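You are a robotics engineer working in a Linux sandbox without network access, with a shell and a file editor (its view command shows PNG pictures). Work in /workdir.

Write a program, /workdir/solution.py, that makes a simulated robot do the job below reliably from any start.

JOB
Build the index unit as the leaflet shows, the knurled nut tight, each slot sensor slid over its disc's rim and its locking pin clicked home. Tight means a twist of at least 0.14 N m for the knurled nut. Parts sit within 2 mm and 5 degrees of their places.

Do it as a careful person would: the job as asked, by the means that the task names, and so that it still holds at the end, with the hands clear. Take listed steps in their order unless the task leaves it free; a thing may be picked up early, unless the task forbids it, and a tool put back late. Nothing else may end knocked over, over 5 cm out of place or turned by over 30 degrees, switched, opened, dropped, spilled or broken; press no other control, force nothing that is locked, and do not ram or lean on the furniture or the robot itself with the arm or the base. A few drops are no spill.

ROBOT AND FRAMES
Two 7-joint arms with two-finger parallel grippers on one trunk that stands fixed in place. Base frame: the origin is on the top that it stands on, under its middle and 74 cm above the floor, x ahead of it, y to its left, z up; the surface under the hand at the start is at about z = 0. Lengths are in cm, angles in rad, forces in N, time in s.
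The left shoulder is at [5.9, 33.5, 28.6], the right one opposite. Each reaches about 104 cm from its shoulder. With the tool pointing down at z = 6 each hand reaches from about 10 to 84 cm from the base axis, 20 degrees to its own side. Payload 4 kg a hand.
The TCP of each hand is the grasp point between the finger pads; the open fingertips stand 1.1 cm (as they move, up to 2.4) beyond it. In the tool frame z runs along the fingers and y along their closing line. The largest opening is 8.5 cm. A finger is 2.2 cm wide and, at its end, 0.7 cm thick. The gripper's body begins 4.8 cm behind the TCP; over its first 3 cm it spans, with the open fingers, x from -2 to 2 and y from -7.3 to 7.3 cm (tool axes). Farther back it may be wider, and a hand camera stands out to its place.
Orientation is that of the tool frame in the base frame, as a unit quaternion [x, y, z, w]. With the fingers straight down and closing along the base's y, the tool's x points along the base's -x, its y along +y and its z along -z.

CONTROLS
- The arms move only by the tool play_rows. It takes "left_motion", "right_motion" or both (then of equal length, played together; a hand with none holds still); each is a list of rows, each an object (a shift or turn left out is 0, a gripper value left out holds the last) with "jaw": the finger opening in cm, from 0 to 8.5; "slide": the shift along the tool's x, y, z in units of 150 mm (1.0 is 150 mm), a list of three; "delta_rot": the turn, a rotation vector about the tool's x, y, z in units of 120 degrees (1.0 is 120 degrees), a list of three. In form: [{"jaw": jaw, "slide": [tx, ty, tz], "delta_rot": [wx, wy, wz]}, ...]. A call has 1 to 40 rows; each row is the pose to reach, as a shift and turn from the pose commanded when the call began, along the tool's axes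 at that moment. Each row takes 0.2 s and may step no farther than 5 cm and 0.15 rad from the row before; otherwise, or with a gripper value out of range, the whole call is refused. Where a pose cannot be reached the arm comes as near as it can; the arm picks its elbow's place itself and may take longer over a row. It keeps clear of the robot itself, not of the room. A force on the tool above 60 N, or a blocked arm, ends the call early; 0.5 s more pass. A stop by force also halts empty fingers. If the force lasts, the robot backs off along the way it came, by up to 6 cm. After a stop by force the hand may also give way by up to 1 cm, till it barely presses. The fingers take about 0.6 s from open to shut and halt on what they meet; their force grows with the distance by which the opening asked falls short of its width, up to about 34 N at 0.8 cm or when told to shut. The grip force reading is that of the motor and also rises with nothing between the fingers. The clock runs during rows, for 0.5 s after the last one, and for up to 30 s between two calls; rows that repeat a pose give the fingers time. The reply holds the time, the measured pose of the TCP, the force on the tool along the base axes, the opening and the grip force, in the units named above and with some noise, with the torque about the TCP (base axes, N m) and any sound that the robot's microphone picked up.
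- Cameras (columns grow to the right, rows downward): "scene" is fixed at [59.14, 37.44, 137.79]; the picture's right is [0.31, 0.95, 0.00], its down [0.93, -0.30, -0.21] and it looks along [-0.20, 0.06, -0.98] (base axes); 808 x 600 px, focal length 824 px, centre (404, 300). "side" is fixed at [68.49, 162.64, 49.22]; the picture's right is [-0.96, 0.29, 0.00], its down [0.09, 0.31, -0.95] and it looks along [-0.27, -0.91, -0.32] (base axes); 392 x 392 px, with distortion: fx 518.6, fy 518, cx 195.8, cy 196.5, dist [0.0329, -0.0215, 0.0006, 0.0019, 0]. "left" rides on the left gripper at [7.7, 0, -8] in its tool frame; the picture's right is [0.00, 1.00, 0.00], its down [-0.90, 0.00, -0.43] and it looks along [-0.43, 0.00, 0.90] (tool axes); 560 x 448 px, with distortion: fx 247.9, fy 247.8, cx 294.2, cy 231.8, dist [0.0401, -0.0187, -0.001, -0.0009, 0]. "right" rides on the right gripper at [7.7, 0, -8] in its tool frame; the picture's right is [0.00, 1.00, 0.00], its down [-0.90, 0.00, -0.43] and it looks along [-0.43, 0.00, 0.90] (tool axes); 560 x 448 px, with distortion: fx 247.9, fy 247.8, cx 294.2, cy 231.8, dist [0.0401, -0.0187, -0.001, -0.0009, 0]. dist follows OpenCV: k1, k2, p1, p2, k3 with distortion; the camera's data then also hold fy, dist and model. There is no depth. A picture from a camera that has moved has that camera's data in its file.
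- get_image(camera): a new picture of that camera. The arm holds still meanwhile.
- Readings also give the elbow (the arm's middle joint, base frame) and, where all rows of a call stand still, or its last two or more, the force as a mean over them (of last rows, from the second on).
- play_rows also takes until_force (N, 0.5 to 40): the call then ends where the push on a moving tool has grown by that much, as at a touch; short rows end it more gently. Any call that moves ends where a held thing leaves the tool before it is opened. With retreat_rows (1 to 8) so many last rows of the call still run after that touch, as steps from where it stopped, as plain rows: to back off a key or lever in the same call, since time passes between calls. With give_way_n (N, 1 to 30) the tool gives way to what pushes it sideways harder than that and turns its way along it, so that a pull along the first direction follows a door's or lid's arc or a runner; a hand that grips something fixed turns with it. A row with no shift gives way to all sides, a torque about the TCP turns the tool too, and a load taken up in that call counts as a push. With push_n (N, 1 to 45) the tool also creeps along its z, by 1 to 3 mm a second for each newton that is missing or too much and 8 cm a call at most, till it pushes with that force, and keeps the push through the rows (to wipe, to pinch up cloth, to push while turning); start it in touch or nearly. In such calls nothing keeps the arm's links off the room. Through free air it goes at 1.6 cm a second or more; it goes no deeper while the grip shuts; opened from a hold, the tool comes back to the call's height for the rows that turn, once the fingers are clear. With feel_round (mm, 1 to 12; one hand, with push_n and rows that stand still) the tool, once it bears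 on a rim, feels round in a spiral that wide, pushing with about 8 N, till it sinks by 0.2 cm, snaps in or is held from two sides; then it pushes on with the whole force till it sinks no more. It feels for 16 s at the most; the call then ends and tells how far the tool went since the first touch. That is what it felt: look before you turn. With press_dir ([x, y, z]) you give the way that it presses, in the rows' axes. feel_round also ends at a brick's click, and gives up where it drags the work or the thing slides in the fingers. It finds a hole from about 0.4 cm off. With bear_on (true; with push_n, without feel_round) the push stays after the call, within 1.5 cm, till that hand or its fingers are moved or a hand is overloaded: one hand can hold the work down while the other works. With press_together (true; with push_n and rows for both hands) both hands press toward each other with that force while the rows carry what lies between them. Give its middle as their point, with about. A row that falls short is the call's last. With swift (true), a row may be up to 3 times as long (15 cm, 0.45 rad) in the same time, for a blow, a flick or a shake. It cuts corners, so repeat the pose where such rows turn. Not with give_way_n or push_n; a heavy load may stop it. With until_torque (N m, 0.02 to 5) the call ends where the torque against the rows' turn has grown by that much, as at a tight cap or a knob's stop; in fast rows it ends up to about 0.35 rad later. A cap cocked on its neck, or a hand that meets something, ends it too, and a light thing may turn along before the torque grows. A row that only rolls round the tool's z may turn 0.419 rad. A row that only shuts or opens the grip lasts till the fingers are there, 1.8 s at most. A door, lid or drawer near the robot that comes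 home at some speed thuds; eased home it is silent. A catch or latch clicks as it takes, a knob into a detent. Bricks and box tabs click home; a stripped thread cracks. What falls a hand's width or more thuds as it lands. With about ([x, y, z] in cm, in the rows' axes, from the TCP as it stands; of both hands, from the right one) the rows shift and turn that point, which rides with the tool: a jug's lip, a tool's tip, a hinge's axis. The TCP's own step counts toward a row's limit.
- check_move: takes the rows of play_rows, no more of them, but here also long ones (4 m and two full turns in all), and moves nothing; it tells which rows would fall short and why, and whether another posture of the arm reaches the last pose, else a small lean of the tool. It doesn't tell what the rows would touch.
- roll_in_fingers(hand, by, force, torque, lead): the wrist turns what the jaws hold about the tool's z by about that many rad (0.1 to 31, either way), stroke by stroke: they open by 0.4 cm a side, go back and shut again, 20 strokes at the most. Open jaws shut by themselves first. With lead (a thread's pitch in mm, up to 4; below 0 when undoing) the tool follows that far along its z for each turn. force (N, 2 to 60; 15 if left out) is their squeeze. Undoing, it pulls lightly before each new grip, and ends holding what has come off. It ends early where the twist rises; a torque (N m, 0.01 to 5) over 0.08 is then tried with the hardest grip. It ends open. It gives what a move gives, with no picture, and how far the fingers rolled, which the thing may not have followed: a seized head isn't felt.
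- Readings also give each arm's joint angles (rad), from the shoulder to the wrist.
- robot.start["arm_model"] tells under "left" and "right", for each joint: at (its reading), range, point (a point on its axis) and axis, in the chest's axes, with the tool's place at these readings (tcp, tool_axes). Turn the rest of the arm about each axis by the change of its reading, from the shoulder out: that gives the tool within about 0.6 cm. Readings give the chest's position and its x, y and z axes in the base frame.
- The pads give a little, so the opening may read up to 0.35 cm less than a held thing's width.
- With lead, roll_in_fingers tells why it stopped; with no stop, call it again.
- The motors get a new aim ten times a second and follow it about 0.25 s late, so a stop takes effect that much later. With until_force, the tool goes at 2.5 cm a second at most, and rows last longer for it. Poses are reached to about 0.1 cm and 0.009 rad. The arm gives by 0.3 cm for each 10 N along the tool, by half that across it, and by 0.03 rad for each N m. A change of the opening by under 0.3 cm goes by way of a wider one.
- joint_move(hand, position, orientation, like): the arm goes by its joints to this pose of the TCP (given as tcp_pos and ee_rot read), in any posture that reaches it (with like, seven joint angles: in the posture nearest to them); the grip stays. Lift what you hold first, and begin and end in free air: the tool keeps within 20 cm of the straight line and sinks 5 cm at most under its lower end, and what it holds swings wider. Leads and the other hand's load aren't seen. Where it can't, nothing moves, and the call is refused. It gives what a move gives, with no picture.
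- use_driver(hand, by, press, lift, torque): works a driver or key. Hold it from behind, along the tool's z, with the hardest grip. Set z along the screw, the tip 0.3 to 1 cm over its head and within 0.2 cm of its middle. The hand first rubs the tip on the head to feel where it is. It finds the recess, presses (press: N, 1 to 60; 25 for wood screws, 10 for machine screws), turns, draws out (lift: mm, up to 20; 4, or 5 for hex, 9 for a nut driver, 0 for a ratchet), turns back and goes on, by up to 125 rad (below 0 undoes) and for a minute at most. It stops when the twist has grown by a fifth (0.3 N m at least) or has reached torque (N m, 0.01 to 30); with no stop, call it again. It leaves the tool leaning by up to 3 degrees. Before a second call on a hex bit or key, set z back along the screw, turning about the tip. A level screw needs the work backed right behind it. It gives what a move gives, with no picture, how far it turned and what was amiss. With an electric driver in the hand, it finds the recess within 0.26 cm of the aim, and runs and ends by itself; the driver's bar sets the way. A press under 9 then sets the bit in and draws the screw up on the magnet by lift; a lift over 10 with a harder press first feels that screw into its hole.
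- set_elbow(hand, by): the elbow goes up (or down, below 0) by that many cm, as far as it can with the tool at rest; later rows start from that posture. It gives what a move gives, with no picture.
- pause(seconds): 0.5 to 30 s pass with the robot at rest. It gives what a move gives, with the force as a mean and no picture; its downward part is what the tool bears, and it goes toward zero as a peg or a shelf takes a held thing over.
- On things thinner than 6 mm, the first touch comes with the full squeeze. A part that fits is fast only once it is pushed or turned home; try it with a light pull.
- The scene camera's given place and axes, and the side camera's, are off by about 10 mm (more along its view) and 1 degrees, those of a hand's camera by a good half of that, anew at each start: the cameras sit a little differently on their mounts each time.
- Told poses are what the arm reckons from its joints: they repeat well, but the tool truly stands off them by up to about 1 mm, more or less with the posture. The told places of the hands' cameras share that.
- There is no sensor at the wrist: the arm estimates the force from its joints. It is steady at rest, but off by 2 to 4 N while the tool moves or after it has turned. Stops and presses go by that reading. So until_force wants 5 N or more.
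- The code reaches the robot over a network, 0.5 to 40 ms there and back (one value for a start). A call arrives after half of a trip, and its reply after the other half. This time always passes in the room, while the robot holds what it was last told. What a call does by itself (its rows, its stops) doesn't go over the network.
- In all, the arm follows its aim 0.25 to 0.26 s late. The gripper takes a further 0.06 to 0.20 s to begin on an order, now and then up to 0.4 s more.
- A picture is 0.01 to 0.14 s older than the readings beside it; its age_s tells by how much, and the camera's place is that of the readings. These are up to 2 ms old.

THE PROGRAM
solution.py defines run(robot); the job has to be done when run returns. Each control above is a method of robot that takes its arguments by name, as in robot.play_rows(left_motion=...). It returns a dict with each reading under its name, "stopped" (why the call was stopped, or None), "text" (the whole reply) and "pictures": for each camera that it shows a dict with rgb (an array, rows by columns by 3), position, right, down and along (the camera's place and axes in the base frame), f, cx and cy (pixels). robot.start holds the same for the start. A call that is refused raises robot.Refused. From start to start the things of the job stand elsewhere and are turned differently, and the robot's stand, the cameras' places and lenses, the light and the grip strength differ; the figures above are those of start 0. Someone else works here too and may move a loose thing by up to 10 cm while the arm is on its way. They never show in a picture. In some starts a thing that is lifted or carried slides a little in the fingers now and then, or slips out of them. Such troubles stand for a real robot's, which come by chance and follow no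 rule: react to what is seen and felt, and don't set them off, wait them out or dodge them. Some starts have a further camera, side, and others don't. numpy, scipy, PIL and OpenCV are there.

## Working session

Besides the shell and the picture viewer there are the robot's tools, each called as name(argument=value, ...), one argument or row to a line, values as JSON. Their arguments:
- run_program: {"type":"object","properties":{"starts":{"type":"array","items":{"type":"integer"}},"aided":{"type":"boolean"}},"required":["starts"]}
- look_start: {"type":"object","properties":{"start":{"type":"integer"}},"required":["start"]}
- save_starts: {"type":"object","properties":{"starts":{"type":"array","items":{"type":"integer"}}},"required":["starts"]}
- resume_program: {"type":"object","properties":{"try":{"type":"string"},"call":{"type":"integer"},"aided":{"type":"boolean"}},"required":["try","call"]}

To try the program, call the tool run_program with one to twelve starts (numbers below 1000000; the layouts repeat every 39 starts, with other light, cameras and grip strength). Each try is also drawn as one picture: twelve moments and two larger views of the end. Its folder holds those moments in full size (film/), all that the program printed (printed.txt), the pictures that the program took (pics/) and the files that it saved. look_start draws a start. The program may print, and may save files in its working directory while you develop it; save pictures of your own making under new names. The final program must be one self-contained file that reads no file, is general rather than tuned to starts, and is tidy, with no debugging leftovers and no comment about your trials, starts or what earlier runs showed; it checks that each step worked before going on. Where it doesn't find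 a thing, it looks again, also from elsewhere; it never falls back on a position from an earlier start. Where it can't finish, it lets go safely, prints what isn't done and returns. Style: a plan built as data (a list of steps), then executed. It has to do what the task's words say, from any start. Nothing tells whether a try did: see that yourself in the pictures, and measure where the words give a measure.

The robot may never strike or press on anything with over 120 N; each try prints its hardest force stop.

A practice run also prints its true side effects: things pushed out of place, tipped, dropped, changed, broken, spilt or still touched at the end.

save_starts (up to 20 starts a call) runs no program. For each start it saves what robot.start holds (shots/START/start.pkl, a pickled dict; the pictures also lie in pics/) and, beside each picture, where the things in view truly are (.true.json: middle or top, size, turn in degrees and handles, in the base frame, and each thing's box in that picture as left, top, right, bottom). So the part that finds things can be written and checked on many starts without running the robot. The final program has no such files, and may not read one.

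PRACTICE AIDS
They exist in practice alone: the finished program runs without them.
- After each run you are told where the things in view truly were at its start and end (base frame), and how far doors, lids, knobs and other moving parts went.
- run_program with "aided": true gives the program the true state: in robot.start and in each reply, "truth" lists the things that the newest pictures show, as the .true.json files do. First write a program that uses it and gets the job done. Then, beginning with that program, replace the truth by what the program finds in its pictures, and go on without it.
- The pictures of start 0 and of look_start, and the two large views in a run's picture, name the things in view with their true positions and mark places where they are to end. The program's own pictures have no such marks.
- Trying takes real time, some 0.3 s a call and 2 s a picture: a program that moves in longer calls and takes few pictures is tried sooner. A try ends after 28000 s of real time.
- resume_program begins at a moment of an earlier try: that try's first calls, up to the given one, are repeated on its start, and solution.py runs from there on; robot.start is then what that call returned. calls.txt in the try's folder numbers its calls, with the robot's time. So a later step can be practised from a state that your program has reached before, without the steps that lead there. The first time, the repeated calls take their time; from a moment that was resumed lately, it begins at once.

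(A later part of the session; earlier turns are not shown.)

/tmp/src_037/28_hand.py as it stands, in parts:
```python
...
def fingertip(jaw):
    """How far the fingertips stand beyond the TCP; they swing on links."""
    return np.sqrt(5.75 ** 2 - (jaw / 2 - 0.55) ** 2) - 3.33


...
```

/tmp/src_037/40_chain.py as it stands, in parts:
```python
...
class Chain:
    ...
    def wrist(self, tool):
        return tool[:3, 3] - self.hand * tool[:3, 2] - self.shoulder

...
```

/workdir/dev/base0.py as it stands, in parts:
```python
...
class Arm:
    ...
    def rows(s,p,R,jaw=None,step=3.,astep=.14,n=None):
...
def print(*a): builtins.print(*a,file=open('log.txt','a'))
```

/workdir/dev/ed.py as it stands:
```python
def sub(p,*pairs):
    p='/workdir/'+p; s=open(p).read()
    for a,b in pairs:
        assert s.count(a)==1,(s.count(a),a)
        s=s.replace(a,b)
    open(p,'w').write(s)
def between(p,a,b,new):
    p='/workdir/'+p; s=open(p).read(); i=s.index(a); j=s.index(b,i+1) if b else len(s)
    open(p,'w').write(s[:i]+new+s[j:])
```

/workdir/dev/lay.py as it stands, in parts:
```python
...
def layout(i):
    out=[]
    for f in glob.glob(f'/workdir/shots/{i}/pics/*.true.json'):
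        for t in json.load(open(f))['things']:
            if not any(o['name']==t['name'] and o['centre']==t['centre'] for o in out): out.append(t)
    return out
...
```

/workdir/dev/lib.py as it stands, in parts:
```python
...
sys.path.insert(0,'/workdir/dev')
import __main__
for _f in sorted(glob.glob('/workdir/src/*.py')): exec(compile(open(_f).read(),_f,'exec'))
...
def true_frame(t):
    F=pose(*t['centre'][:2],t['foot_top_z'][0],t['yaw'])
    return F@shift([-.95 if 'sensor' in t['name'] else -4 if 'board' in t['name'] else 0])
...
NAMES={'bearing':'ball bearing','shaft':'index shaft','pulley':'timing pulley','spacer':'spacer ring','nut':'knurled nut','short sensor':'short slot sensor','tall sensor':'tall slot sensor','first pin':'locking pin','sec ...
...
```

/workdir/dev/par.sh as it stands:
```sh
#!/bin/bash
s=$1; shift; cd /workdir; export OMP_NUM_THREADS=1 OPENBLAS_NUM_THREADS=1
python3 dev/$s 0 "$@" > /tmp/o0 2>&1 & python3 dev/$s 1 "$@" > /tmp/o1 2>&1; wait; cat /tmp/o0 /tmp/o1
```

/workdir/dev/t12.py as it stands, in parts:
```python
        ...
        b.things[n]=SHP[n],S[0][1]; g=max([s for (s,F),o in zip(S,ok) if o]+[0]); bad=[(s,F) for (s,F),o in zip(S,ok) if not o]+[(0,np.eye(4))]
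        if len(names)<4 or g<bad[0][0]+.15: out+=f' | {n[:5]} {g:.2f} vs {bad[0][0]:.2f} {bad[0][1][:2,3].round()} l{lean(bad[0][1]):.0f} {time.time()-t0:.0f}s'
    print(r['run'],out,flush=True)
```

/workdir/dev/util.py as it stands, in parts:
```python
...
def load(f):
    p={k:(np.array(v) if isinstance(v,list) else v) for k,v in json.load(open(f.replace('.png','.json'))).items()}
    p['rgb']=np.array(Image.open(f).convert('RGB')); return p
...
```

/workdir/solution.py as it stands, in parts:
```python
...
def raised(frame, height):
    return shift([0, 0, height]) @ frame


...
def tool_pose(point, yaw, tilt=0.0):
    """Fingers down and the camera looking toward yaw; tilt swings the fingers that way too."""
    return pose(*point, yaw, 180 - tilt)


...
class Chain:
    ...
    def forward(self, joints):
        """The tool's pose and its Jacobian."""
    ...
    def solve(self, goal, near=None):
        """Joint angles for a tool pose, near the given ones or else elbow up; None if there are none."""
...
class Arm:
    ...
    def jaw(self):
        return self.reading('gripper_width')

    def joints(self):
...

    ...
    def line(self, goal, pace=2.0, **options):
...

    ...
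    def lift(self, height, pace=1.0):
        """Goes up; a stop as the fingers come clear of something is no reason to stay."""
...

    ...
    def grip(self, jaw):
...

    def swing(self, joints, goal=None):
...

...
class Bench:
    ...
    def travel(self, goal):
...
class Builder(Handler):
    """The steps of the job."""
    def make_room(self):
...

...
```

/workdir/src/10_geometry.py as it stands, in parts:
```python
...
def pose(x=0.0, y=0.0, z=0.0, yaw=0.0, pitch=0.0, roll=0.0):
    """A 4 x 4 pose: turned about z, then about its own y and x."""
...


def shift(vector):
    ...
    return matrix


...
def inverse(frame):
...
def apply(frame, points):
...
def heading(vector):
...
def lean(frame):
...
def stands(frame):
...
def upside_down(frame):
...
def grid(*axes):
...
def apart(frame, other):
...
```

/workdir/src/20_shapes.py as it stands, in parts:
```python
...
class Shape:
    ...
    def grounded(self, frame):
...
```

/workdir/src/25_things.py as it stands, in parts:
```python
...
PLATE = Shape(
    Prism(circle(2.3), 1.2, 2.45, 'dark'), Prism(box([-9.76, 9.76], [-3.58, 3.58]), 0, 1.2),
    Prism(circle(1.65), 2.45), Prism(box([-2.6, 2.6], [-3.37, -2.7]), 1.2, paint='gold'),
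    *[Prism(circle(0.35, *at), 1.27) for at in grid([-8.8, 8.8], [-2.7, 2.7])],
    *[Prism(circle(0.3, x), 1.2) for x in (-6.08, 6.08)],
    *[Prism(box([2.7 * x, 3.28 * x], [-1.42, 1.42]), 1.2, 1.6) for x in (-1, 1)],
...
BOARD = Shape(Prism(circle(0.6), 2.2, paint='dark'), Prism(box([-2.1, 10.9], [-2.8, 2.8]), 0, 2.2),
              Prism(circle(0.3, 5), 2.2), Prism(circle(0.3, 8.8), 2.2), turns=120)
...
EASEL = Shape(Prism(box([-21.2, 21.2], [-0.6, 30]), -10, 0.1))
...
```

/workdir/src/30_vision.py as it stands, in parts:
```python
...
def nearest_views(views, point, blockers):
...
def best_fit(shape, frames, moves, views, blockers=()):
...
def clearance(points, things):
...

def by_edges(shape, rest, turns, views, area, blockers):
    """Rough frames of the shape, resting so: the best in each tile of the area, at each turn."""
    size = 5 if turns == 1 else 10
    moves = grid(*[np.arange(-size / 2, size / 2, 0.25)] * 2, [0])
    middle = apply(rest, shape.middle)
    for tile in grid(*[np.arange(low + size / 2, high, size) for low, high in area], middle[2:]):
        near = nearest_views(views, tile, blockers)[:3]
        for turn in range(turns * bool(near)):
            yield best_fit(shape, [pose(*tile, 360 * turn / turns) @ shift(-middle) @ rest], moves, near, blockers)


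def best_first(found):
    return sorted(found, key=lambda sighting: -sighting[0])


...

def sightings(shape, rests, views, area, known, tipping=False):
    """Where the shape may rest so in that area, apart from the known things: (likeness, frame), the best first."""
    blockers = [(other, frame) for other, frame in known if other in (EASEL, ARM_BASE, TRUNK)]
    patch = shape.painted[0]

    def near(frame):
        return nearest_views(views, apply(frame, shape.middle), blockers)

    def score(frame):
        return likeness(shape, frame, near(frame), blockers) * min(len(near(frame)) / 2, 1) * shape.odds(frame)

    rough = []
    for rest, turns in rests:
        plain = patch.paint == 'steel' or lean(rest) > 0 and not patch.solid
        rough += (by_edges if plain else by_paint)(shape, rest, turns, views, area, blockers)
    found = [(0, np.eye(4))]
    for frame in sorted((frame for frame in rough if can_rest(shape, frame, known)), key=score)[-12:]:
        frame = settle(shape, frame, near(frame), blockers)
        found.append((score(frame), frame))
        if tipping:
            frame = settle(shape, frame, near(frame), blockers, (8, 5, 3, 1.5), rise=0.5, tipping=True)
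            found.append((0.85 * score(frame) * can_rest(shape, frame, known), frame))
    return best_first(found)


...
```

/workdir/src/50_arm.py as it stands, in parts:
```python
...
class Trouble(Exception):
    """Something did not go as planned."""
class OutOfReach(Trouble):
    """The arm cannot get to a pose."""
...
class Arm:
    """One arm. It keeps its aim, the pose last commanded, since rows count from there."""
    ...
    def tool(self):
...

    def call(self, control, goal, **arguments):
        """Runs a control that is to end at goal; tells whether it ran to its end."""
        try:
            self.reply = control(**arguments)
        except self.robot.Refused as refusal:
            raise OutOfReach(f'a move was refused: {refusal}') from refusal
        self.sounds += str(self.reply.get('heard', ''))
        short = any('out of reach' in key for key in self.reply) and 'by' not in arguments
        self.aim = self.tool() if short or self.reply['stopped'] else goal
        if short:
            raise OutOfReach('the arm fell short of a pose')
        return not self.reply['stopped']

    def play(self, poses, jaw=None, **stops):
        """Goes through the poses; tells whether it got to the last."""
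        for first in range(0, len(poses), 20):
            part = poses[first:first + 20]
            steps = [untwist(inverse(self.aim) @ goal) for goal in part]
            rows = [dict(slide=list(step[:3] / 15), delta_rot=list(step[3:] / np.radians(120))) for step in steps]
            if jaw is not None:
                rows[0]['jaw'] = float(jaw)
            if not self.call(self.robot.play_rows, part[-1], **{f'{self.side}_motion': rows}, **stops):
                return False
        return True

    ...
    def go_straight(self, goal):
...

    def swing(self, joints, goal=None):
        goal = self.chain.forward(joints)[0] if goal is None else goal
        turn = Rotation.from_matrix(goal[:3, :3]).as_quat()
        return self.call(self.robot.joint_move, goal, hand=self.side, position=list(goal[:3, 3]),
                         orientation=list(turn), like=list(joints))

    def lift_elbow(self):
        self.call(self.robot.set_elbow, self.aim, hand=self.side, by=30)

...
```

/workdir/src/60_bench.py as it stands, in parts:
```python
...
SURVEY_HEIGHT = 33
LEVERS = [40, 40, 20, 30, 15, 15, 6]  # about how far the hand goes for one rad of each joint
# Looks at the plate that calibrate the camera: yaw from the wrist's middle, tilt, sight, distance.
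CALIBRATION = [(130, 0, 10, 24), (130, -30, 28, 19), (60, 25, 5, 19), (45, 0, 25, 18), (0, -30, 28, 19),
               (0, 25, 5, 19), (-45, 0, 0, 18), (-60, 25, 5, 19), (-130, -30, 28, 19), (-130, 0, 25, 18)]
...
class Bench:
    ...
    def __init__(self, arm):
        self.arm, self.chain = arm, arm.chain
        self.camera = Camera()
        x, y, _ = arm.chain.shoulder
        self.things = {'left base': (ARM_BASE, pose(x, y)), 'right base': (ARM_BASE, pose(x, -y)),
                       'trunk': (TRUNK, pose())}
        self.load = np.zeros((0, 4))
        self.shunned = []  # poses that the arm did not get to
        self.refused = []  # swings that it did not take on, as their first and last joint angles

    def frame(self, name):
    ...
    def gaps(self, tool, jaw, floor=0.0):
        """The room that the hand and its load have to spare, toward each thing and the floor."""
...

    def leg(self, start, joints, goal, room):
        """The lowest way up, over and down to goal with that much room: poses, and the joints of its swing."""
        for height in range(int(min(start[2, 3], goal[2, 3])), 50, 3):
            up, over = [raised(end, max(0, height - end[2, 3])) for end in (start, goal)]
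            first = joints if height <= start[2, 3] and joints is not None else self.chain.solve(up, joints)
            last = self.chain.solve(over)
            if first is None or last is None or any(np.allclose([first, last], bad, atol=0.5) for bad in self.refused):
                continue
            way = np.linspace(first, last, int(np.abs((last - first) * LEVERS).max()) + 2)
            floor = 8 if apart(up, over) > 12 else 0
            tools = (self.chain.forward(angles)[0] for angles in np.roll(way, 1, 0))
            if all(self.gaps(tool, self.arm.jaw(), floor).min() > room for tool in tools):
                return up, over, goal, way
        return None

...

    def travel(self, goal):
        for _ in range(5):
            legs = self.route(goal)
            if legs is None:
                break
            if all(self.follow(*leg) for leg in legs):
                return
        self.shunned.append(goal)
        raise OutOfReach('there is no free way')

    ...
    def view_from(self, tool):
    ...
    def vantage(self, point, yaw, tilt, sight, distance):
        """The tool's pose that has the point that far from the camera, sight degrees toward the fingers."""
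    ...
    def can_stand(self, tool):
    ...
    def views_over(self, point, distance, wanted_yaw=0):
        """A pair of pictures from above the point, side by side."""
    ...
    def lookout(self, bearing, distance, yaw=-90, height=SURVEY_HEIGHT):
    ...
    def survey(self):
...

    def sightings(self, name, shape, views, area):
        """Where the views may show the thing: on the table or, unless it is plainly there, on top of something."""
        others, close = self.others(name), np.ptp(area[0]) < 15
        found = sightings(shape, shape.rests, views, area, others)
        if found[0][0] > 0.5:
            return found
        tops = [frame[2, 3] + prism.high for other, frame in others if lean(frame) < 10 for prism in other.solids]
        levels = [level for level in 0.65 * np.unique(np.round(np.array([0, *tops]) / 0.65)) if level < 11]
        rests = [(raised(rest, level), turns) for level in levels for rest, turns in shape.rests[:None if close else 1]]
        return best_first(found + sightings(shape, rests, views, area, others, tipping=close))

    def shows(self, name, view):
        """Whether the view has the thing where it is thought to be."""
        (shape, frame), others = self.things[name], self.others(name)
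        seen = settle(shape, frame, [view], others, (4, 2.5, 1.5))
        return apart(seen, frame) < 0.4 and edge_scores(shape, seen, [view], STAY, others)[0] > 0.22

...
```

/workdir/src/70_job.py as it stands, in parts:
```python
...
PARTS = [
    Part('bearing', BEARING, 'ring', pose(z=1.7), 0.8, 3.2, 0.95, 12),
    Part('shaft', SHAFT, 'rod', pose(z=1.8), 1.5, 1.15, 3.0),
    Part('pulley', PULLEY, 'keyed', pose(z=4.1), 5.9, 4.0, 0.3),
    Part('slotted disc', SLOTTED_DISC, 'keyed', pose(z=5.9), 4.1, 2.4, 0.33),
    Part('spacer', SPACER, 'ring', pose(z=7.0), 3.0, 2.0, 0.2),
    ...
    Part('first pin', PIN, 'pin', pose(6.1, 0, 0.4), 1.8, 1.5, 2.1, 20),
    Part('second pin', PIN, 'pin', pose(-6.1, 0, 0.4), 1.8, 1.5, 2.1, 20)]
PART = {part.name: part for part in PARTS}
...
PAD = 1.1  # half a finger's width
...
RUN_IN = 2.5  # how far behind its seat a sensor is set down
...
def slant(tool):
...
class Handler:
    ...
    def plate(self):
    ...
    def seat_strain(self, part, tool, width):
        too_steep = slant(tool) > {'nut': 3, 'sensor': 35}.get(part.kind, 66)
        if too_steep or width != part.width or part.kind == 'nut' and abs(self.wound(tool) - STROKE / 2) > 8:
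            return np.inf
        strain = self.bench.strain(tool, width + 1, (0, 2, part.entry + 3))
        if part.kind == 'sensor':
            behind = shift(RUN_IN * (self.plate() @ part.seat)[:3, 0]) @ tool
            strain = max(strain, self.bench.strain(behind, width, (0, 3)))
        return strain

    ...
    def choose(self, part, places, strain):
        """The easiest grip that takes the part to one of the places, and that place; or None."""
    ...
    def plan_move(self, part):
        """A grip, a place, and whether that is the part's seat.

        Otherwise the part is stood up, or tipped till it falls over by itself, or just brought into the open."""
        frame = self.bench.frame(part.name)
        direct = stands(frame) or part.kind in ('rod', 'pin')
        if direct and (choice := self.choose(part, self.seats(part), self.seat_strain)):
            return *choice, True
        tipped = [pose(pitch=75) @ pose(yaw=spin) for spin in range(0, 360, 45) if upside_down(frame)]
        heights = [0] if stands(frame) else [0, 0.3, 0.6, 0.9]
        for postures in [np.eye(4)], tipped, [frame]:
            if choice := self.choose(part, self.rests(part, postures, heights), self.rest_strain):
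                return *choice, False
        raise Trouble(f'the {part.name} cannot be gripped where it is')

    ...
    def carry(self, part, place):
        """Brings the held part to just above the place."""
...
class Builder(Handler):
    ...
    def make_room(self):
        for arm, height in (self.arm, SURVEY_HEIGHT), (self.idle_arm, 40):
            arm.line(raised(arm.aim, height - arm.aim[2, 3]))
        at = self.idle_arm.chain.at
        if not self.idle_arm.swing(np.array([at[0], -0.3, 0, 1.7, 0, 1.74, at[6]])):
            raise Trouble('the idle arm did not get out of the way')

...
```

```bash
cd /workdir && cut -c1-420 runs/042_start29/log.txt
```

```text
[-2.95 -2.1  -2.95  0.07 -2.95 -1.99 -2.75] [2.95 2.1  2.95 2.49 2.95 1.99 2.75] 30.950006462034864
   check every row is in reach
[31.3, 28.1, 25] -120 -45 ok [ 1.07  0.16  0.05  2.24  0.7   1.27 -2.47] [ 1.    0.16 -0.03  2.24  0.71  1.28 -2.49]
   check every row is in reach
[31.3, 28.1, 25] -120 -40 ok [ 0.99  0.1   0.03  2.23  0.66  1.23 -2.37] [ 0.95  0.1  -0.01  2.23  0.66  1.24 -2.37]
   check every row is in reach
[31.3, 28.1, 25] -120 -32 ok [ 0.84  0.02  0.01  2.21  0.58  1.16 -2.19] [ 0.87  0.02  0.04  2.21  0.58  1.16 -2.19]
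   check every row is in reach
[31.3, 28.1, 25] -135 -45 ok [ 1.13  0.05  0.02  2.38  0.81  1.18 -2.4 ] [ 1.02  0.05 -0.1   2.37  0.81  1.18 -2.41]
   check every row is in reach
[31.3, 28.1, 25] -105 -45 ok [ 0.96  0.25  0.05  2.11  0.6   1.36 -2.53] [ 0.93  0.26  0.01  2.11  0.61  1.37 -2.54]
   check every row is in reach
[31.3, 28.1, 25] -90 -45 ok [ 0.84  0.33  0.04  1.99  0.5   1.46 -2.6 ] [ 0.87  0.33  0.07  1.99  0.5   1.45 -2.59]
   check every row is in reach
[31.3, 28.1, 25] -60 -45 ok [ 0.62  0.46  0.06  1.78  0.31  1.62 -2.75] [ 0.64  0.46  0.09  1.78  0.31  1.62 -2.75]
[31.3, 28.1, 25] -150 -45 none
   check left hand would fall short: row 1 (row 1: joint 6, 7 at its end (1 is at the shoulder); short by 4.5 cm and 0.733 rad; another posture of the arm reaches the last pose)
[19.6, 18.7, 33.3] 97 39 ok [1.12 0.2  0.   1.78 0.21 1.81 0.31] [ 1.05  0.21 -0.08  1.77  0.21  1.82  0.29]
   check every row is in reach
[18.7, 19.6, 20] 105 39 ok [1.08 0.39 0.02 2.03 0.15 1.39 0.17] [1.09 0.39 0.03 2.02 0.15 1.4  0.18]
   check every row is in reach
[17, 23, 35.7] 99 36 ok [1.11 0.03 0.   1.86 0.19 1.85 0.3 ] [ 1.08  0.03 -0.02  1.86  0.18  1.85  0.3 ]
```

```bash
cd /workdir && cat src/*.py > solution.py && cat >> solution.py <<'E'
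def run(robot):
    np.set_printoptions(suppress=True,precision=2,linewidth=220)
    b=Builder(robot); b.make_room(); a=b.arm; c=a.chain; f=open('log.txt','w')
    for h,p,yaw,tilt in [(16,[31.3,28.1,16],-120,-45),(32,[31.3,28.1,32],-120,-45),(41,[19.6,18.7,33.3],97,39),(41,[18.7,19.6,20],105,39)]:
        b.bench.travel(tool_pose([9.51,18.91,16],-45,-45)); a.line(tool_pose([9.51,18.91,h],-45,-45),jaw=1.5); q0=a.joints()
        g=tool_pose(p,yaw,tilt); q=c.solve(g)
        try: a.swing(q,g); print(p,yaw,tilt,'ok',q0,q,a.joints(),file=f)
        except OutOfReach as e: print(p,yaw,tilt,q0,q,e,file=f)
    b.bench.travel(tool_pose([27.6,25.15,21],70,0)); q0=a.joints(); g=tool_pose([31.24,28.11,11],-120,-45); q=c.solve(g)
    try: a.swing(q,g); print('ok',q0,q,a.joints(),file=f)
    except OutOfReach as e: print(q0,q,e,file=f)
    f.close()
E
```

```text
(no output)
```

run_program(
  starts=[29],
  aided=true,
)

```text
start 29: the program ran to its end; ended at 135 s after 17 calls; force stops 0; side effects: none; picture: runs/043_start29/film.png
truly, at the start (base frame, cm): ball bearing middle [29.5, 56.5, 0.8], turned 120.0 degrees; index shaft middle [27.6, 48.9, 4.1], turned -118.0 degrees; timing pulley middle [18.3, 31.5, 0.9], turned 12.0 degrees; slotted disc middle [41.5, 29.2, 0.6], turned -162.0 degrees; spacer ring middle [46.8, 44.9, 0.5], turned 119.0 degrees; home disc middle [28.1, 39.4, 0.6], turned 45.0 degrees; short slot sensor middle [2.7, 23.3, 2.8], turned 124.0 degrees; tall slot sensor middle [14.9, 20.0, 3.9], turned 134.0 degrees; knurled nut middle [33.7, 42.4, 0.7], turned 16.0 degrees; locking pin middle [8.8, 19.6, 1.8], turned 172.0 degrees; locking pin middle [32.6, 1.4, 1.8], turned 91.0 degrees; index unit leaflet middle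 [56.6, 18.6, 13.3], turned -136.0 degrees; shaft board middle [25.1, 15.2, 1.1], turned -135.0 degrees
truly, at the end (base frame, cm): ball bearing middle [29.5, 56.5, 0.8], turned 120.0 degrees; index shaft middle [27.6, 48.9, 4.1], turned -118.0 degrees; timing pulley middle [18.3, 31.5, 0.9], turned 12.0 degrees; slotted disc middle [41.5, 29.2, 0.6], turned -162.0 degrees; spacer ring middle [46.8, 44.9, 0.5], turned 119.0 degrees; home disc middle [28.1, 39.4, 0.6], turned 45.0 degrees; short slot sensor middle [2.7, 23.3, 2.8], turned 124.0 degrees; tall slot sensor middle [14.9, 20.0, 3.9], turned 134.0 degrees; knurled nut middle [33.7, 42.4, 0.7], turned 16.0 degrees; locking pin middle [8.8, 19.6, 1.8], turned 172.0 degrees; locking pin middle [32.6, 1.4, 1.8], turned 91.0 degrees; shaft board middle [25.1, 15.2, 1.1], turned -135.0 degrees; index unit leaflet middle [56.6, 18.6, 13.3], turned -136.0 degrees
```

```bash
cd /workdir && cut -c1-520 runs/043_start29/log.txt; grep -h -i 'refused' runs/03*/log.txt | cut -c1-300 | sort | uniq -c
```

```text
[31.3, 28.1, 16] -120 -45 ok [ 0.59  0.58 -0.56  2.13  0.01  1.25  2.73] [ 1.22  0.41  0.25  2.38  0.77  0.93 -2.67] [ 1.23  0.41  0.27  2.37  0.77  0.93 -2.67]
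[31.3, 28.1, 32] -120 -45 ok [ 0.46  0.25 -0.65  1.9  -0.11  1.78  2.79] [ 1.03  0.03  0.01  2.1   0.67  1.48 -2.3 ] [ 0.85  0.04 -0.17  2.1   0.67  1.49 -2.3 ]
[19.6, 18.7, 33.3] 97 39 ok [-0.02  0.56 -1.61  1.67 -0.07  2.    2.17] [1.12 0.2  0.   1.78 0.21 1.81 0.31] [ 1.08  0.2  -0.05  1.78  0.21  1.81  0.29]
[18.7, 19.6, 20] 105 39 ok [-0.01  0.63 -1.7   1.68 -0.05  1.99  2.05] [1.08 0.39 0.02 2.03 0.15 1.39 0.17] [1.09 0.39 0.02 2.03 0.15 1.4  0.17]
ok [ 0.36 -0.06  0.01  2.26  0.    0.94  1.58] [ 1.37  0.6   0.46  2.42  0.77  0.68 -2.71] [ 1.4   0.61  0.5   2.42  0.76  0.66 -2.7 ]
      3   TROUBLE a move was refused: it found no way there; nothing moved
```

```bash
cd /workdir && cat src/*.py > solution.py && cat >> solution.py <<'E'
def run(robot):
    np.set_printoptions(suppress=True,precision=2,linewidth=220)
    b=Builder(robot); b.make_room(); a=b.arm; c=a.chain; f=open('log.txt','w')
    def sw(p,yaw,tilt):
        g=tool_pose(p,yaw,tilt); q=c.solve(g); q0=a.joints(); up=a.aim[2,:3]
        if q is None: return print(p,yaw,tilt,'none',file=f)
        dev=max(np.degrees(np.arccos(min(1,c.forward(x)[0][2,:3]@up))) for x in np.linspace(q0,q,30))
        try: a.swing(q,g); e='ok'
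        except OutOfReach as x: e=x
        print(p,yaw,tilt,f'dev {dev:.0f} q7 {q0[6]:.1f} {q[6]:.1f}',e,a.jaw(),file=f)
    g=tool_pose([9.51,18.91,4.64],-45,-45); a.grip(2.9)
    b.bench.travel(raised(g,12)); a.line(g,.5); a.grip(0); a.lift(12)
    sw([31.3,28.1,16],-120,-45); sw([25,20,20],-45,-45); sw([35,30,20],0,-45); sw([45,35,20],60,-45); sw([45,35,20],120,-45); sw([45,35,20],180,-45); sw([52,35,20],180,-45)
    sw([52,35,20],180,0); sw([52,35,20],30,0); sw([52,35,20],-30,0); sw([52,35,20],180,0); sw([45,35,20],180,30); sw([52,35,20],180,-45); sw([52,35,20],180,-15);sw([52,35,20],180,-45);sw([45,35,20],180,30);sw([45,35,20],180,15)
    sw([52,35,20],180,-45); sw([40,30,20],-120,-45); sw([31.3,28.1,16],-120,-45); sw([31.3,28.1,11],-120,-45); sw([9.5,18.9,16],-45,-45)
    f.close()
E
```

```text
(no output)
```

run_program(
  starts=[29],
  aided=true,
)

```text
start 29: the program ran to its end; ended at 111 s after 30 calls; force stops 0; side effects: ix pin0 is still touched; picture: runs/044_start29/film.png
truly, at the start (base frame, cm): ball bearing middle [29.5, 56.5, 0.8], turned 120.0 degrees; index shaft middle [27.6, 48.9, 4.1], turned -118.0 degrees; timing pulley middle [18.3, 31.5, 0.9], turned 12.0 degrees; slotted disc middle [41.5, 29.2, 0.6], turned -162.0 degrees; spacer ring middle [46.8, 44.9, 0.5], turned 119.0 degrees; home disc middle [28.1, 39.4, 0.6], turned 45.0 degrees; short slot sensor middle [2.7, 23.3, 2.8], turned 124.0 degrees; tall slot sensor middle [14.9, 20.0, 3.9], turned 134.0 degrees; knurled nut middle [33.7, 42.4, 0.7], turned 16.0 degrees; locking pin middle [8.8, 19.6, 1.8], turned 172.0 degrees; locking pin middle [32.6, 1.4, 1.8], turned 91.0 degrees; index unit leaflet middle [56.6, 18.6, 13.3], turned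 -136.0 degrees; shaft board middle [25.1, 15.2, 1.1], turned -135.0 degrees
truly, at the end (base frame, cm): ball bearing middle [29.5, 56.5, 0.8], turned 120.0 degrees; index shaft middle [27.6, 48.9, 4.1], turned -118.0 degrees; timing pulley middle [18.3, 31.5, 0.9], turned 12.0 degrees; slotted disc middle [41.5, 29.2, 0.6], turned -162.0 degrees; spacer ring middle [46.8, 44.9, 0.5], turned 119.0 degrees; home disc middle [28.1, 39.4, 0.6], turned 45.0 degrees; short slot sensor middle [2.7, 23.3, 2.8], turned 124.0 degrees; tall slot sensor middle [14.9, 20.0, 3.9], turned 134.0 degrees; knurled nut middle [33.7, 42.4, 0.7], turned 16.0 degrees; locking pin middle [53.0, 35.0, 17.2], turned 38.0 degrees; locking pin middle [32.6, 1.4, 1.8], turned 91.0 degrees; index unit leaflet middle [56.6, 18.6, 13.3], turned -136.0 degrees; shaft board middle [25.1, 15.2, 1.1], turned -135.0 degrees
```

```bash
cd /workdir && cut -c1-220 runs/044_start29/log.txt
```

```text
[31.3, 28.1, 16] -120 -45 dev 85 q7 2.7 -2.7 a move was refused: it found no way there; nothing moved 1.48
[25, 20, 20] -45 -45 dev 93 q7 2.7 -2.8 a move was refused: it found no way there; nothing moved 1.48
[35, 30, 20] 0 -45 dev 1 q7 2.7 2.8 ok 1.48
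[45, 35, 20] 60 -45 dev 2 q7 2.7 2.6 ok 1.48
[45, 35, 20] 120 -45 dev 4 q7 2.6 2.3 ok 1.48
[45, 35, 20] 180 -45 none
[52, 35, 20] 180 -45 dev 27 q7 2.3 -0.0 a move was refused: it found no way there; nothing moved 1.48
[52, 35, 20] 180 0 dev 46 q7 2.3 0.0 ok 1.48
[52, 35, 20] 30 0 dev 0 q7 0.1 2.7 ok 1.48
[52, 35, 20] -30 0 dev 0 q7 2.6 -2.6 ok 1.48
[52, 35, 20] 180 0 dev 0 q7 -2.6 0.0 ok 1.48
[45, 35, 20] 180 30 dev 30 q7 0.0 0.0 ok 1.48
[52, 35, 20] 180 -45 dev 75 q7 0.0 -0.0 ok 1.48
[52, 35, 20] 180 -15 dev 30 q7 -0.0 0.1 ok 1.48
[52, 35, 20] 180 -45 dev 30 q7 0.1 -0.0 ok 1.48
[45, 35, 20] 180 30 dev 75 q7 -0.0 0.0 ok 1.48
[45, 35, 20] 180 15 dev 15 q7 0.0 0.0 ok 1.48
[52, 35, 20] 180 -45 dev 60 q7 0.0 -0.0 ok 1.48
[40, 30, 20] -120 -45 dev 29 q7 -0.0 -2.4 a move was refused: it found no way there; nothing moved 1.48
[31.3, 28.1, 16] -120 -45 dev 33 q7 -0.0 -2.7 a move was refused: it found no way there; nothing moved 1.48
[31.3, 28.1, 11] -120 -45 dev 33 q7 -0.0 -2.7 a move was refused: it found no way there; nothing moved 1.48
[9.5, 18.9, 16] -45 -45 dev 39 q7 -0.0 2.8 a move was refused: it found no way there; nothing moved 1.48
```

```bash
cd /workdir && python3 - <<'E'
exec(open('dev/ed.py').read())
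between('src/50_arm.py','    def call(','    def play(','''    def call(self, control, goal, **arguments):
        """Runs a control that is to end at goal; tells whether it ran to its end."""
        try:
            self.reply = control(**arguments)
        except self.robot.Refused as refusal:
            raise OutOfReach(f'a move was refused: {refusal}') from refusal
        self.sounds += str(self.reply.get('heard', ''))
        short = any('out of reach' in key for key in self.reply) and control != self.robot.set_elbow
        self.aim = self.tool() if short or self.reply['stopped'] else goal
        if short:
            raise OutOfReach('the arm fell short of a pose')
        return not self.reply['stopped']

''')
between('src/50_arm.py','    def swing(','    def lift_elbow(','''    def swing(self, joints, goal):
        turn = Rotation.from_matrix(goal[:3, :3]).as_quat()
        return self.call(self.robot.joint_move, goal, hand=self.side, position=list(goal[:3, 3]),
                         orientation=list(turn), like=list(joints))

    def sweep(self, joints, goal=None):
        """Goes straight to these joint angles. If that tips what it holds, the arm does it only by rows."""
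        goal = self.chain.forward(joints)[0] if goal is None else goal
        try:
            return self.swing(joints, goal)
        except OutOfReach:
            count = int(np.abs(joints - self.joints()) @ [20, 20, 10, 15, 8, 8, 8]) + 2
            way = np.linspace(self.joints(), joints, count)[1:-1]
            return self.play([self.chain.forward(angles)[0] for angles in way] + [goal])

''')
between('src/60_bench.py','    def leg(','    def travel(','''    def leg(self, start, joints, goal, room, ceiling):
        """The lowest way up, over and down to goal with that much room: poses, and the joints of its sweep."""
        lowest = int(min(start[2, 3], goal[2, 3], ceiling))
        for height in range(lowest, ceiling + 1, 3):
            up, over = [raised(end, max(0, height - end[2, 3])) for end in (start, goal)]
            first, last = joints, self.chain.solve(over)
            if height > start[2, 3] or joints is None:
                first = self.chain.solve(up, joints)
                if first is None or first[5] >= self.chain.high[5]:
                    break
            if last is None or any(np.allclose([first, last], bad, atol=0.5) for bad in self.failed):
                continue
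            way = np.linspace(first, last, int(np.abs((last - first) * LEVERS).max()) + 2)
            floor = 8 if apart(up, over) > 12 else 0
            tools = (self.chain.forward(angles)[0] for angles in np.roll(way, 1, 0))
            if all(self.gaps(tool, self.arm.jaw(), floor).min() > room for tool in tools):
                return up, over, goal, way
        return None

    def route(self, goal):
        """The legs of a way to goal, by way of a lookout if there is no straight one; None if there is no way."""
        start, joints = self.arm.aim, self.arm.joints()
        bearings = sorted(range(-160, 61, 20), key=lambda angle: abs(angle - heading(self.chain.wrist(goal))))
        hubs = [self.lookout(bearing, distance, yaw, height) for distance, height in ((23, 21), (17, SURVEY_HEIGHT))
                for bearing, yaw in grid(bearings, [-90, 90])]
        for limits in (1.2, 35), (0.5, 35), (0.1, 50):
            if leg := self.leg(start, joints, goal, *limits):
                return [leg]
            for hub in hubs:
                if (second := self.leg(hub, None, goal, *limits)) and (first := self.leg(start, joints, hub, *limits)):
                    return [first, second]
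        return None

    def follow(self, up, over, down, way):
        """Goes along a leg; tells whether the arm could."""
        arm = self.arm
        sweeps = [(way[len(way) // 2], None)] * int(np.ptp(way, axis=0)[:6].max() > 1.2) + [(way[-1], over)]
        try:
            if arm.go_straight(up) and all(arm.sweep(*sweep) for sweep in sweeps) and arm.go_straight(down):
                return True
        except OutOfReach:
            self.failed.append(way[[0, -1]])
            return False
        raise Trouble(f'the arm was stopped on its way: {arm.reply["stopped"]}')

''')
sub('src/60_bench.py',("self.refused = []  # swings that it did not take on,","self.failed = []  # sweeps that it did not get through,"))
sub('src/70_job.py',("self.idle_arm.swing(","self.idle_arm.sweep("),("{'nut': 3, 'sensor': 35}","{'nut': 3, 'sensor': 46}"))
# staged search
between('src/60_bench.py','    def sightings(','    def shows(','''    def sightings(self, name, shape, views, area):
        """Where the views may show the thing: flat on the table, else on its side, else on top of something."""
        others, close = self.others(name), np.ptp(area[0]) < 15
        tops = [frame[2, 3] + prism.high for other, frame in others if lean(frame) < 10 for prism in other.solids]
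        levels = [level for level in 0.65 * np.unique(np.round(np.array([0, *tops]) / 0.65)) if level < 11]
        flat = [(rest, turns) for rest, turns in shape.rests if stands(rest) or upside_down(rest)]
        perched = [(raised(rest, level), turns) for level in levels
                   for rest, turns in (shape.rests if close and level < 3 else flat)]
        found = []
        for rests in flat, shape.rests, perched:
            found = best_first(found + sightings(shape, rests, views, area, others, close and rests is perched))
            if found[0][0] > PLAIN_TO_SEE:
                break
        return found

''')
sub('src/60_bench.py',("LEVERS =","PLAIN_TO_SEE = 0.35  # the likeness at which a thing is looked for no further\nLEVERS ="))
between('src/30_vision.py','def by_edges(','def best_first(','''def by_edges(shape, rest, turns, views, area, blockers):
    """Rough frames of the shape, resting so: the best in each tile of the area, at each turn."""
    size, step = (10, 0.25) if turns > 1 else (5, 0.25) if np.ptp(area[0]) > 15 else (5, 0.08)
    moves = grid(*[np.arange(-size / 2, size / 2, step)] * 2, [0])
    middle = apply(rest, shape.middle)
    for tile in grid(*[np.arange(low + size / 2, high, size) for low, high in area], middle[2:]):
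        near = nearest_views(views, tile, blockers)[:3]
        for turn in range(turns * bool(near)):
            yield best_fit(shape, [pose(*tile, 360 * turn / turns) @ shift(-middle) @ rest], moves, near, blockers)


''')
between('src/70_job.py','        tipped = [pose(pitch=75)','            if choice := self.choose(part, self.rests(','''        tipped = [pose(pitch=75) @ pose(yaw=spin) for spin in range(0, 360, 45) if upside_down(frame)]
        heights = [0] if stands(frame) else [0, 0.3, 0.6, 0.9]
        for postures in [np.eye(4)], [pose(pitch=18)], [pose(pitch=33)], tipped, [frame]:
''')
E
cat > dev/mock.py <<'E'
from lib import *
import lib
class R:
    Refused=KeyError
    def __init__(s,i): s.start=pickle.load(open(f'/workdir/shots/{i}/start.pkl','rb')); s.n=0
    def play_rows(s): pass
    joint_move=play_rows
def call(self,control,goal,**k):
    self.aim=goal; self.robot.n+=1; self.reply=dict(self.reply); self.top=max(getattr(self,'top',0),goal[2,3])
    self.q=np.array(k['like']) if 'like' in k else self.chain.solve(goal,getattr(self,'q',None)); return True
Arm.call=call; Arm.view=lambda *a:None
def grip(self,j): self.reply['left_gripper_width']=j
Arm.grip=grip
def joints(s):
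    q=s.chain.solve(s.aim,getattr(s,'q',None)); return s.chain.solve(s.aim) if q is None else q
Arm.joints=joints
def tl(F): return int(round(np.degrees(np.arcsin(-F[2,0]))))
def world(i,quick=False):
    b=Builder(R(i)); B=b.bench; L=layout(i); g=lambda n:[t for t in L if t['name']==n]
    b.make_room(); quick or B.survey()
    bd=g('shaft board')[0]; P=pose(36,33.2,0,-135) if i in(26,35) else pose(bd['centre'][0]+10.9,bd['centre'][1]+18,0,-135)
    lf=(g('index unit leaflet')+[dict(centre=[62,26],yaw=-135)])[0]
    B.things.update(plate=(PLATE,P),leaflet=(EASEL,pose(*lf['centre'][:2],0,lf['yaw'])@pose(0,-9.65,.4,roll=60)))
    if i==35: B.things['leaflet']=EASEL,pose(49.19,22.93,.4,-141.4,roll=60)
    n=quick or len([B.view_from(t) for t in [B.vantage(P[:3,3],*l) for l in CALIBRATION] if B.can_stand(t)])
    B.things['board']=BOARD,true_frame(bd)@pose(-.4)
    for p in PARTS:
        ts=g(NAMES.get(p.name,p.name))
        if len(ts)<=(p.name=='second pin'): continue
        t=ts[p.name=='second pin']; F=true_frame(t)
        if t['tilt']>45: F=pose(*t['centre'][:2],0,t['yaw']+90)@pose(-1.8,0,.66,pitch=88)
        B.things[p.name]=p.shape,F
    return b,n
def one(b,p,moves=True):
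    B=b.bench; o=''
    for rep in range(4):
        F=B.frame(p.name); b.arm.top=0
        if moves: B.views_over(apply(F,p.shape.middle),14+p.shape.height/2)
        try: (g,w),pl,d=b.plan_move(p)
        except Trouble: raise Trouble(o+'NOGRIP')
        hold=inverse(g)@F; o+=f"{tl(g)}"+('' if stands(F) else f'>{tl(pl@inverse(hold))}')+('' if p.kind!='sensor' else 'x%.0f'%(10*(inverse(F)@g@pose(z=fingertip(w)-PAD))[0,3]))+('' if d else f'R{lean(pl):.0f}z{p.shape.heights(pl).min():.1f},'.replace('R0z0.0','R').replace('R0z-0.0','R'))
        up=lambda T,F:raised(T,apply(F,p.shape.points)[:,2].max()+5-T[2,3])
        if moves:
            b.arm.grip(w+1.4); B.travel(up(g,F)); b.arm.line(g); b.arm.grip(w); del B.things[p.name]; b.hold=hold; b.arm.top=0
            b.carry(p,raised(pl@pose(RUN_IN*(d and p.kind=='sensor')),p.entry*d)); o+=f'^{b.arm.top:.0f}'*bool(b.arm.top>34)
            b.arm.grip(w+1); b.arm.line(up(pl@inverse(hold),pl))
        if 1<lean(pl)<76 and abs(lean(pl)-lean(F))>2: pl=pose(*pl[:2,3],0,heading(pl[:,0]))
        B.things[p.name]=p.shape,raised(pl,-.75*(p.kind=='nut')) if d else p.shape.grounded(pl)
        if d: return o
    raise Trouble(o+'LOOP')
if __name__=='__main__':
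  for i in map(int,sys.argv[1:]):
    t0=time.time(); b,n=world(i); out=[]
    for p in PARTS:
        if p.name not in b.bench.things: out.append('?'); b.bench.things[p.name]=p.shape,b.plate()@p.seat; continue
        if p.name=='pulley': b.flat=(i*77)%360
        try: out.append(one(b,p))
        except Trouble as e: out.append(f'[{p.name}:{e}]'); b.bench.load=b.bench.load[:0]; b.bench.things[p.name]=p.shape,b.plate()@p.seat; b.arm.line(tool_pose([40,45,30],180)); b.arm.q=None
    print(i,f'c{n}',*out,f'{time.time()-t0:.0f}s',flush=True)
E
time dev/all.sh mock.py
```

```text
Still running in the background as job /tmp/bash_jobs.1000/7f531fcfdbaf (pid 11370).
```

```bash
cat /tmp/bash_jobs.1000/7f531fcfdbaf/stdout
```

```text
0 c9 0 0 0 0 0 0 0 0x9 0x9 -5 22 27s
1 c9 0 5 0 0 0 0 0 12x-2R,0x9 0x9 -5 12 32s
2 c9 0 0 0 0 0 0 0 12x9 12x9 -5 22 21s
3 c9 0 5 0 0 0 0 0 5x9 0x9 22 22 21s
4 c9 0 0 0 0 0 0 0 -12x31 0x9 0 12 24s
5 c9 0 0 -12 0 0 0 0 0x9 5x9 -5 22 23s
6 c10 0 0 0 0 0 0 0 32x9 12x9 -5 12 24s
7 c8 22 0 5 0 0 0 0 45x-1 45x31 32 22 103s
8 c9 22 22 0 0 0 0 0 0x9 22x9 0 12 27s
9 c10 0 0 0 0 0 0 0 22x6R,0x9 0x9 -5 12 30s
10 c9 0 0 0 0 0 0 0 0x9 0x9 -12 12 22s
11 c9 0 5 22 0 0 0 0 0x9 22x9 -5 12 23s
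12 c9 0 0 0 0 5 0 0 0x9 45x9 32 12 23s
13 c9 5 5 0 0 0 0 0 32x9R,0x9 0x9 -45 12 29s
14 c9 0 22 0 0 0 0 0 0x9 12x9 -5 12 28s
15 c9 0 5 0 5 0 0 0 22x-2 32x-6R,0x9 -5 12 30s
16 c9 0 0 0 0 0 0 0 22x6R,0x9 0x9 -5 12 32s
17 c8 5 32 22 0 22 0 0 0x-1R,45x-1 22x5R,0x9 32 12 103s
18 c9 0 22 5 0 0 0 0 22x-6R,0x9 0x9 -5 12 27s
19 c9 22 0 0 0 0 0 0 12x9R,0x9 22x9 0 12 24s
20 c10 0 0 0 0 0 0 0 12x9 0x9 -5 12 29s
21 c9 0 0 0 0 0 0 12R,0 22x6R,0x9 0x9 -5 12 38s
22 c9 0 32 12 0 0 0 0 0x9 22x9 -5 12 24s
23 c9 0 32 0 0 0 0 0 5x9 0x9 22 12 24s
24 c9 12 0 0 0 5 0 0 0x-5R,0x9 32x9 5 22 27s
25 c9 0 0 12 0 0 0 0 0x9 0x9 -5 32 23s
26 c9 0 12 0 0 5 0 0 5x9 -32x9 0 12 21s
27 c9 0 5 0 5 0 0 0 0x9 0x9 12 22 20s
28 c10 0 0 0 0 0 0 0 22x-6R,0x9 0x9 -5 12 36s
29 c9 0 0 32 0 0 5 0 32x-6R,0x9 22x9 -45 12 39s
30 c9 0 0 0 0 0 0 -22R,0 0x9 -22x-2 -5 12 34s
31 c10 0 22 0 0 0 0 0 0x9 0x9 -5 5>-65R18z-0.0,12 30s
32 c9 0 12 0 0 0 0 0 22x5R,0x9 0x9 5 12 26s
33 c9 0 0 32 0 0 0 12R,0 0x9 12x9 5 12 25s
34 c10 0 0 0 0 0 0 0 22x5R,0x9 0x9 -5 12 35s
35 c9 0 0 22 12 22 0 0 0x9 -12x9 -45 5>5R88z0.6,22>-66 35s
36 c9 0 0 0 0 12 0 0 0x9 5x9 32 22 25s
37 c9 0 12 -5 0 0 0 0 0x9 22x-5R,0x9 0 32 42s
38 c9 0 0 0 0 0 0 0 22x-2 22x9 -5 12 26s
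```

```bash
cd /workdir && python3 - <<'E'
exec(open('dev/ed.py').read())
sub('src/70_job.py',('''        too_steep = slant(tool) > {'nut': 3, 'sensor': 46}.get(part.kind, 66)
''','''        too_steep = slant(tool) > {'nut': 3, 'sensor': 46 if tool[2, 3] > 5.5 else 25}.get(part.kind, 66)
'''))
between('src/70_job.py','        tipped = [pose(pitch=75)','            if choice := self.choose(part, self.rests(','''        leaning = [[pose(pitch=pitch)] for pitch in ((0,) if direct else (0, 18, 33))]
        tipped = [pose(pitch=75) @ pose(yaw=spin) for spin in range(0, 360, 45) if upside_down(frame)]
        heights = [0] if stands(frame) else [0, 0.3, 0.6, 0.9]
        for postures in *leaning, tipped, [frame]:
''')
E
cat > dev/m4.py <<'E'
# random falls
from mock import *
rng=np.random.default_rng(int(sys.argv[1])+int(sys.argv[2])); names=sys.argv[3].split(',') if sys.argv[3]!='all' else list(PART); N=int(sys.argv[4]); fails=[]
for k in range(N):
    i=int(rng.integers(39)); p=PART[names[k%len(names)]]; b,_=world(i,True); B=b.bench
    if p.name not in B.things: continue
    for q in PARTS[:[x.name for x in PARTS].index(p.name)]: B.things[q.name]=q.shape,raised(b.plate()@q.seat,-.75*(q.kind=='nut'))
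    a,c=B.frame(p.name)[:2,3],(b.plate()@p.seat)[:2,3]; rest=p.shape.rests[1+int(rng.integers(len(p.shape.rests)-1))][0]
    while True:
        F=pose(*(a+(c-a)*rng.uniform()+rng.normal(0,3.5,2)),0,rng.uniform(0,360))@rest
        if clearance(apply(F,p.shape.points),B.others(p.name)).min()>0: break
    B.things[p.name]=p.shape,F; t0=time.time()
    try: o=one(b,p,False)
    except Trouble as e: o=f'[{e}]'; fails.append((i,p.name,F))
    print(i,p.name[:7],f'l{lean(F):.0f}',apply(inverse(b.plate())@F,p.shape.middle)[:2].round(),o,f'{time.time()-t0:.0f}s',flush=True)
pickle.dump(fails,open(f'/tmp/fails{sys.argv[1]}.pkl','wb'))
E
time timeout 560 dev/par.sh m4.py 0 all 33 | sed 's/  */ /g; s/\. / /g; s/\.\]/]/' | sort -k2,3 | awk '{printf "%s; ", $0}'
```

```text
12 bearing l90 [-8 -7] 32>-58R0z0.9,0 6s; 17 bearing l90 [-10 -14] 12>12R90z0.6,0>-57R33z0.6,5 12s; 18 bearing l90 [-12 -12] 12>-60R18z0.6,0 5s; 23 bearing l90 [-7 -9] 32>-58R0z0.9,0 5s; 28 bearing l90 [-11 -6] 32>32R90z0.6,32>-58R0z0.9,0 15s; 33 bearing l90 [-21 3] -32>40R18z0.6,0 4s; 20 first p l88 [-4 7] -32>-32R88z0.6,-62>26 10s; 26 first p l180 [13 3] 0>0R180z0.6,45>-60R75z0.9,0 31s; 28 first p l180 [6 5] -32>-32R180z0.6,45>-60R75z0.9,-5 21s; 30 first p l180 [ -1 -16] 45>-60R75z0.9,-5 12s; 36 first p l88 [24 -6] 22>22R88z0.6,-62>26 10s; 7 first p l180 [15 0] 12>12R180z0.6,45>-60R75z0.9,32 20s; 17 home di l180 [-18 -1] -62>43R75z0.3,0 13s; 24 home di l180 [-19 -3] -62>43R75z0.3,0 14s; 26 home di l180 [-3 -7] -62>43R75z0.3,0 11s; 34 home di l180 [ -8 -13] -62>43R75z0.3,0 13s; 34 home di l180 [ 3 -8] -62>43R75z0.3,0 13s; 4 home di l180 [-2 -8] -62>43R75z0.3,0 12s; 5 nut l180 [-2 -6] 45>-60R75z0.9,0 12s; 10 nut l90 [ 6 -5] [NOGRIP] 1s; 12 nut l90 [-17 -16] 32>-58R0z0.9,0 5s; 12 nut l90 [-19 -16] 32>-58R0z0.9,0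 5s; 13 nut l90 [-4 6] -32>40R18z0.9,0 4s; 5 nut l90 [ -0 -11] 32>-58R0z0.9,0 4s; 0 pulley l90 [ -8 -22] 32>-58R0z0.9,0 5s; 3 pulley l90 [ -1 -11] 22>-50R18z0.3,0 5s; 3 pulley l90 [ -1 -22] 12>-60R18z0.6,0 3s; 3 pulley l90 [-1 -7] 12>-60R18z0.6,0 4s; 32 pulley l90 [-14 -13] 32>-58R0z0.9,0 3s; 35 pulley l90 [ 5 -10] 22>22R90z0.6,32>-58R0z0.9,0 9s; 15 second l180 [-9 8] 45>-60R75z0.9,12 11s; 17 second l180 [11 7] 0>0R180z0.6,45>-60R75z0.9,12 24s; 19 second l180 [-2 5] -22>-22R180z0.6,45>-60R75z0.9,12 24s; 24 second l180 [19 -7] 45>-60R75z0.9,12 9s; 21 second l88 [ 3 -7] 0>0R88z0.6,22>-66 11s; 29 second l88 [14 11] 0>0R88z0.6,22>-66 11s; 12 shaft l96 [9 7] 32>-64 2s; 19 shaft l96 [ 4 12] 0>0R96z0.6,0>0R96z0.9,-45>51 23s; 22 shaft l96 [ 13 -13] 12>12R96z0.6,0>0R96z0.6,32>-64 18s; 24 shaft l96 [3 9] 0>0R96z0.6,-45>51 14s; 38 shaft l96 [11 3] [NOGRIP] 2s; 4 shaft l96 [ 0 -8] [NOGRIP] 2s; 16 short s l75 [24 -8] -55>20x2R,0x9 4s; 19 short s l75 [15 -5] 22>22x1R75z0.6,0>0x-1R75z0.9,12>-63x0R,0x9 22s; 24 short s l75 [ 4 -6] [NOGRIP] 2s; 25 short s l90 [ 9 -8] -55>35x-5R,0x9 4s; 36 short s l90 [-7 -7] [NOGRIP] 3s; 8 short s l90 [ -8 -13] 32>-58x-6R,0x9 5s; 1 slotted l180 [-0 -9] -62>43R75z0.3,0 12s; 2 slotted l180 [ 0 -7] -62>43R75z0.3,0 12s; 2 slotted l180 [ 2 -9] -62>43R75z0.3,0 13s; 28 slotted l180 [-2 -7] -62>43R75z0.3,0 14s; 6 slotted l180 [ -9 -11] -62>43R75z0.3,0 13s; 9 slotted l180 [-1 -7] -62>43R75z0.3,0 13s; 19 spacer l90 [-15 -0] 32>-58R0z0.9,0 5s; 22 spacer l90 [ 3 -6] [NOGRIP] 3s; 28 spacer l90 [ 3 -9] 12>-60R18z0.9,0 4s; 34 spacer l90 [-13 -1] 12>-60R18z0.9,0 5s; 38 spacer l90 [ 9 -5] 32>-58R0z0.9,0 5s; 5 spacer l90 [-18 -11] 32>-58R0z0.9,0 5s; 0 tall se l115 [ 6 -12] -55>60x-11R0z0.3,0x9 3s; 17 tall se l80 [12 -5] -32>-32x4R80z0.6,-22>58x3R,0x9 8s; 20 tall se l80 [18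 -2] 0>0x0R80z0.6,-22>58x3R,0x9 18s; 24 tall se l80 [20 -9] 22>-58x3R,0x9 6s; 30 tall se l90 [30 17] [NOGRIP] 2s; 38 tall se l80 [14 -3] 5>5x1R80z0.6,-22>58x3R,0x9 13s; 
real	5m40.060s
user	10m25.808s
sys	0m0.276s
```

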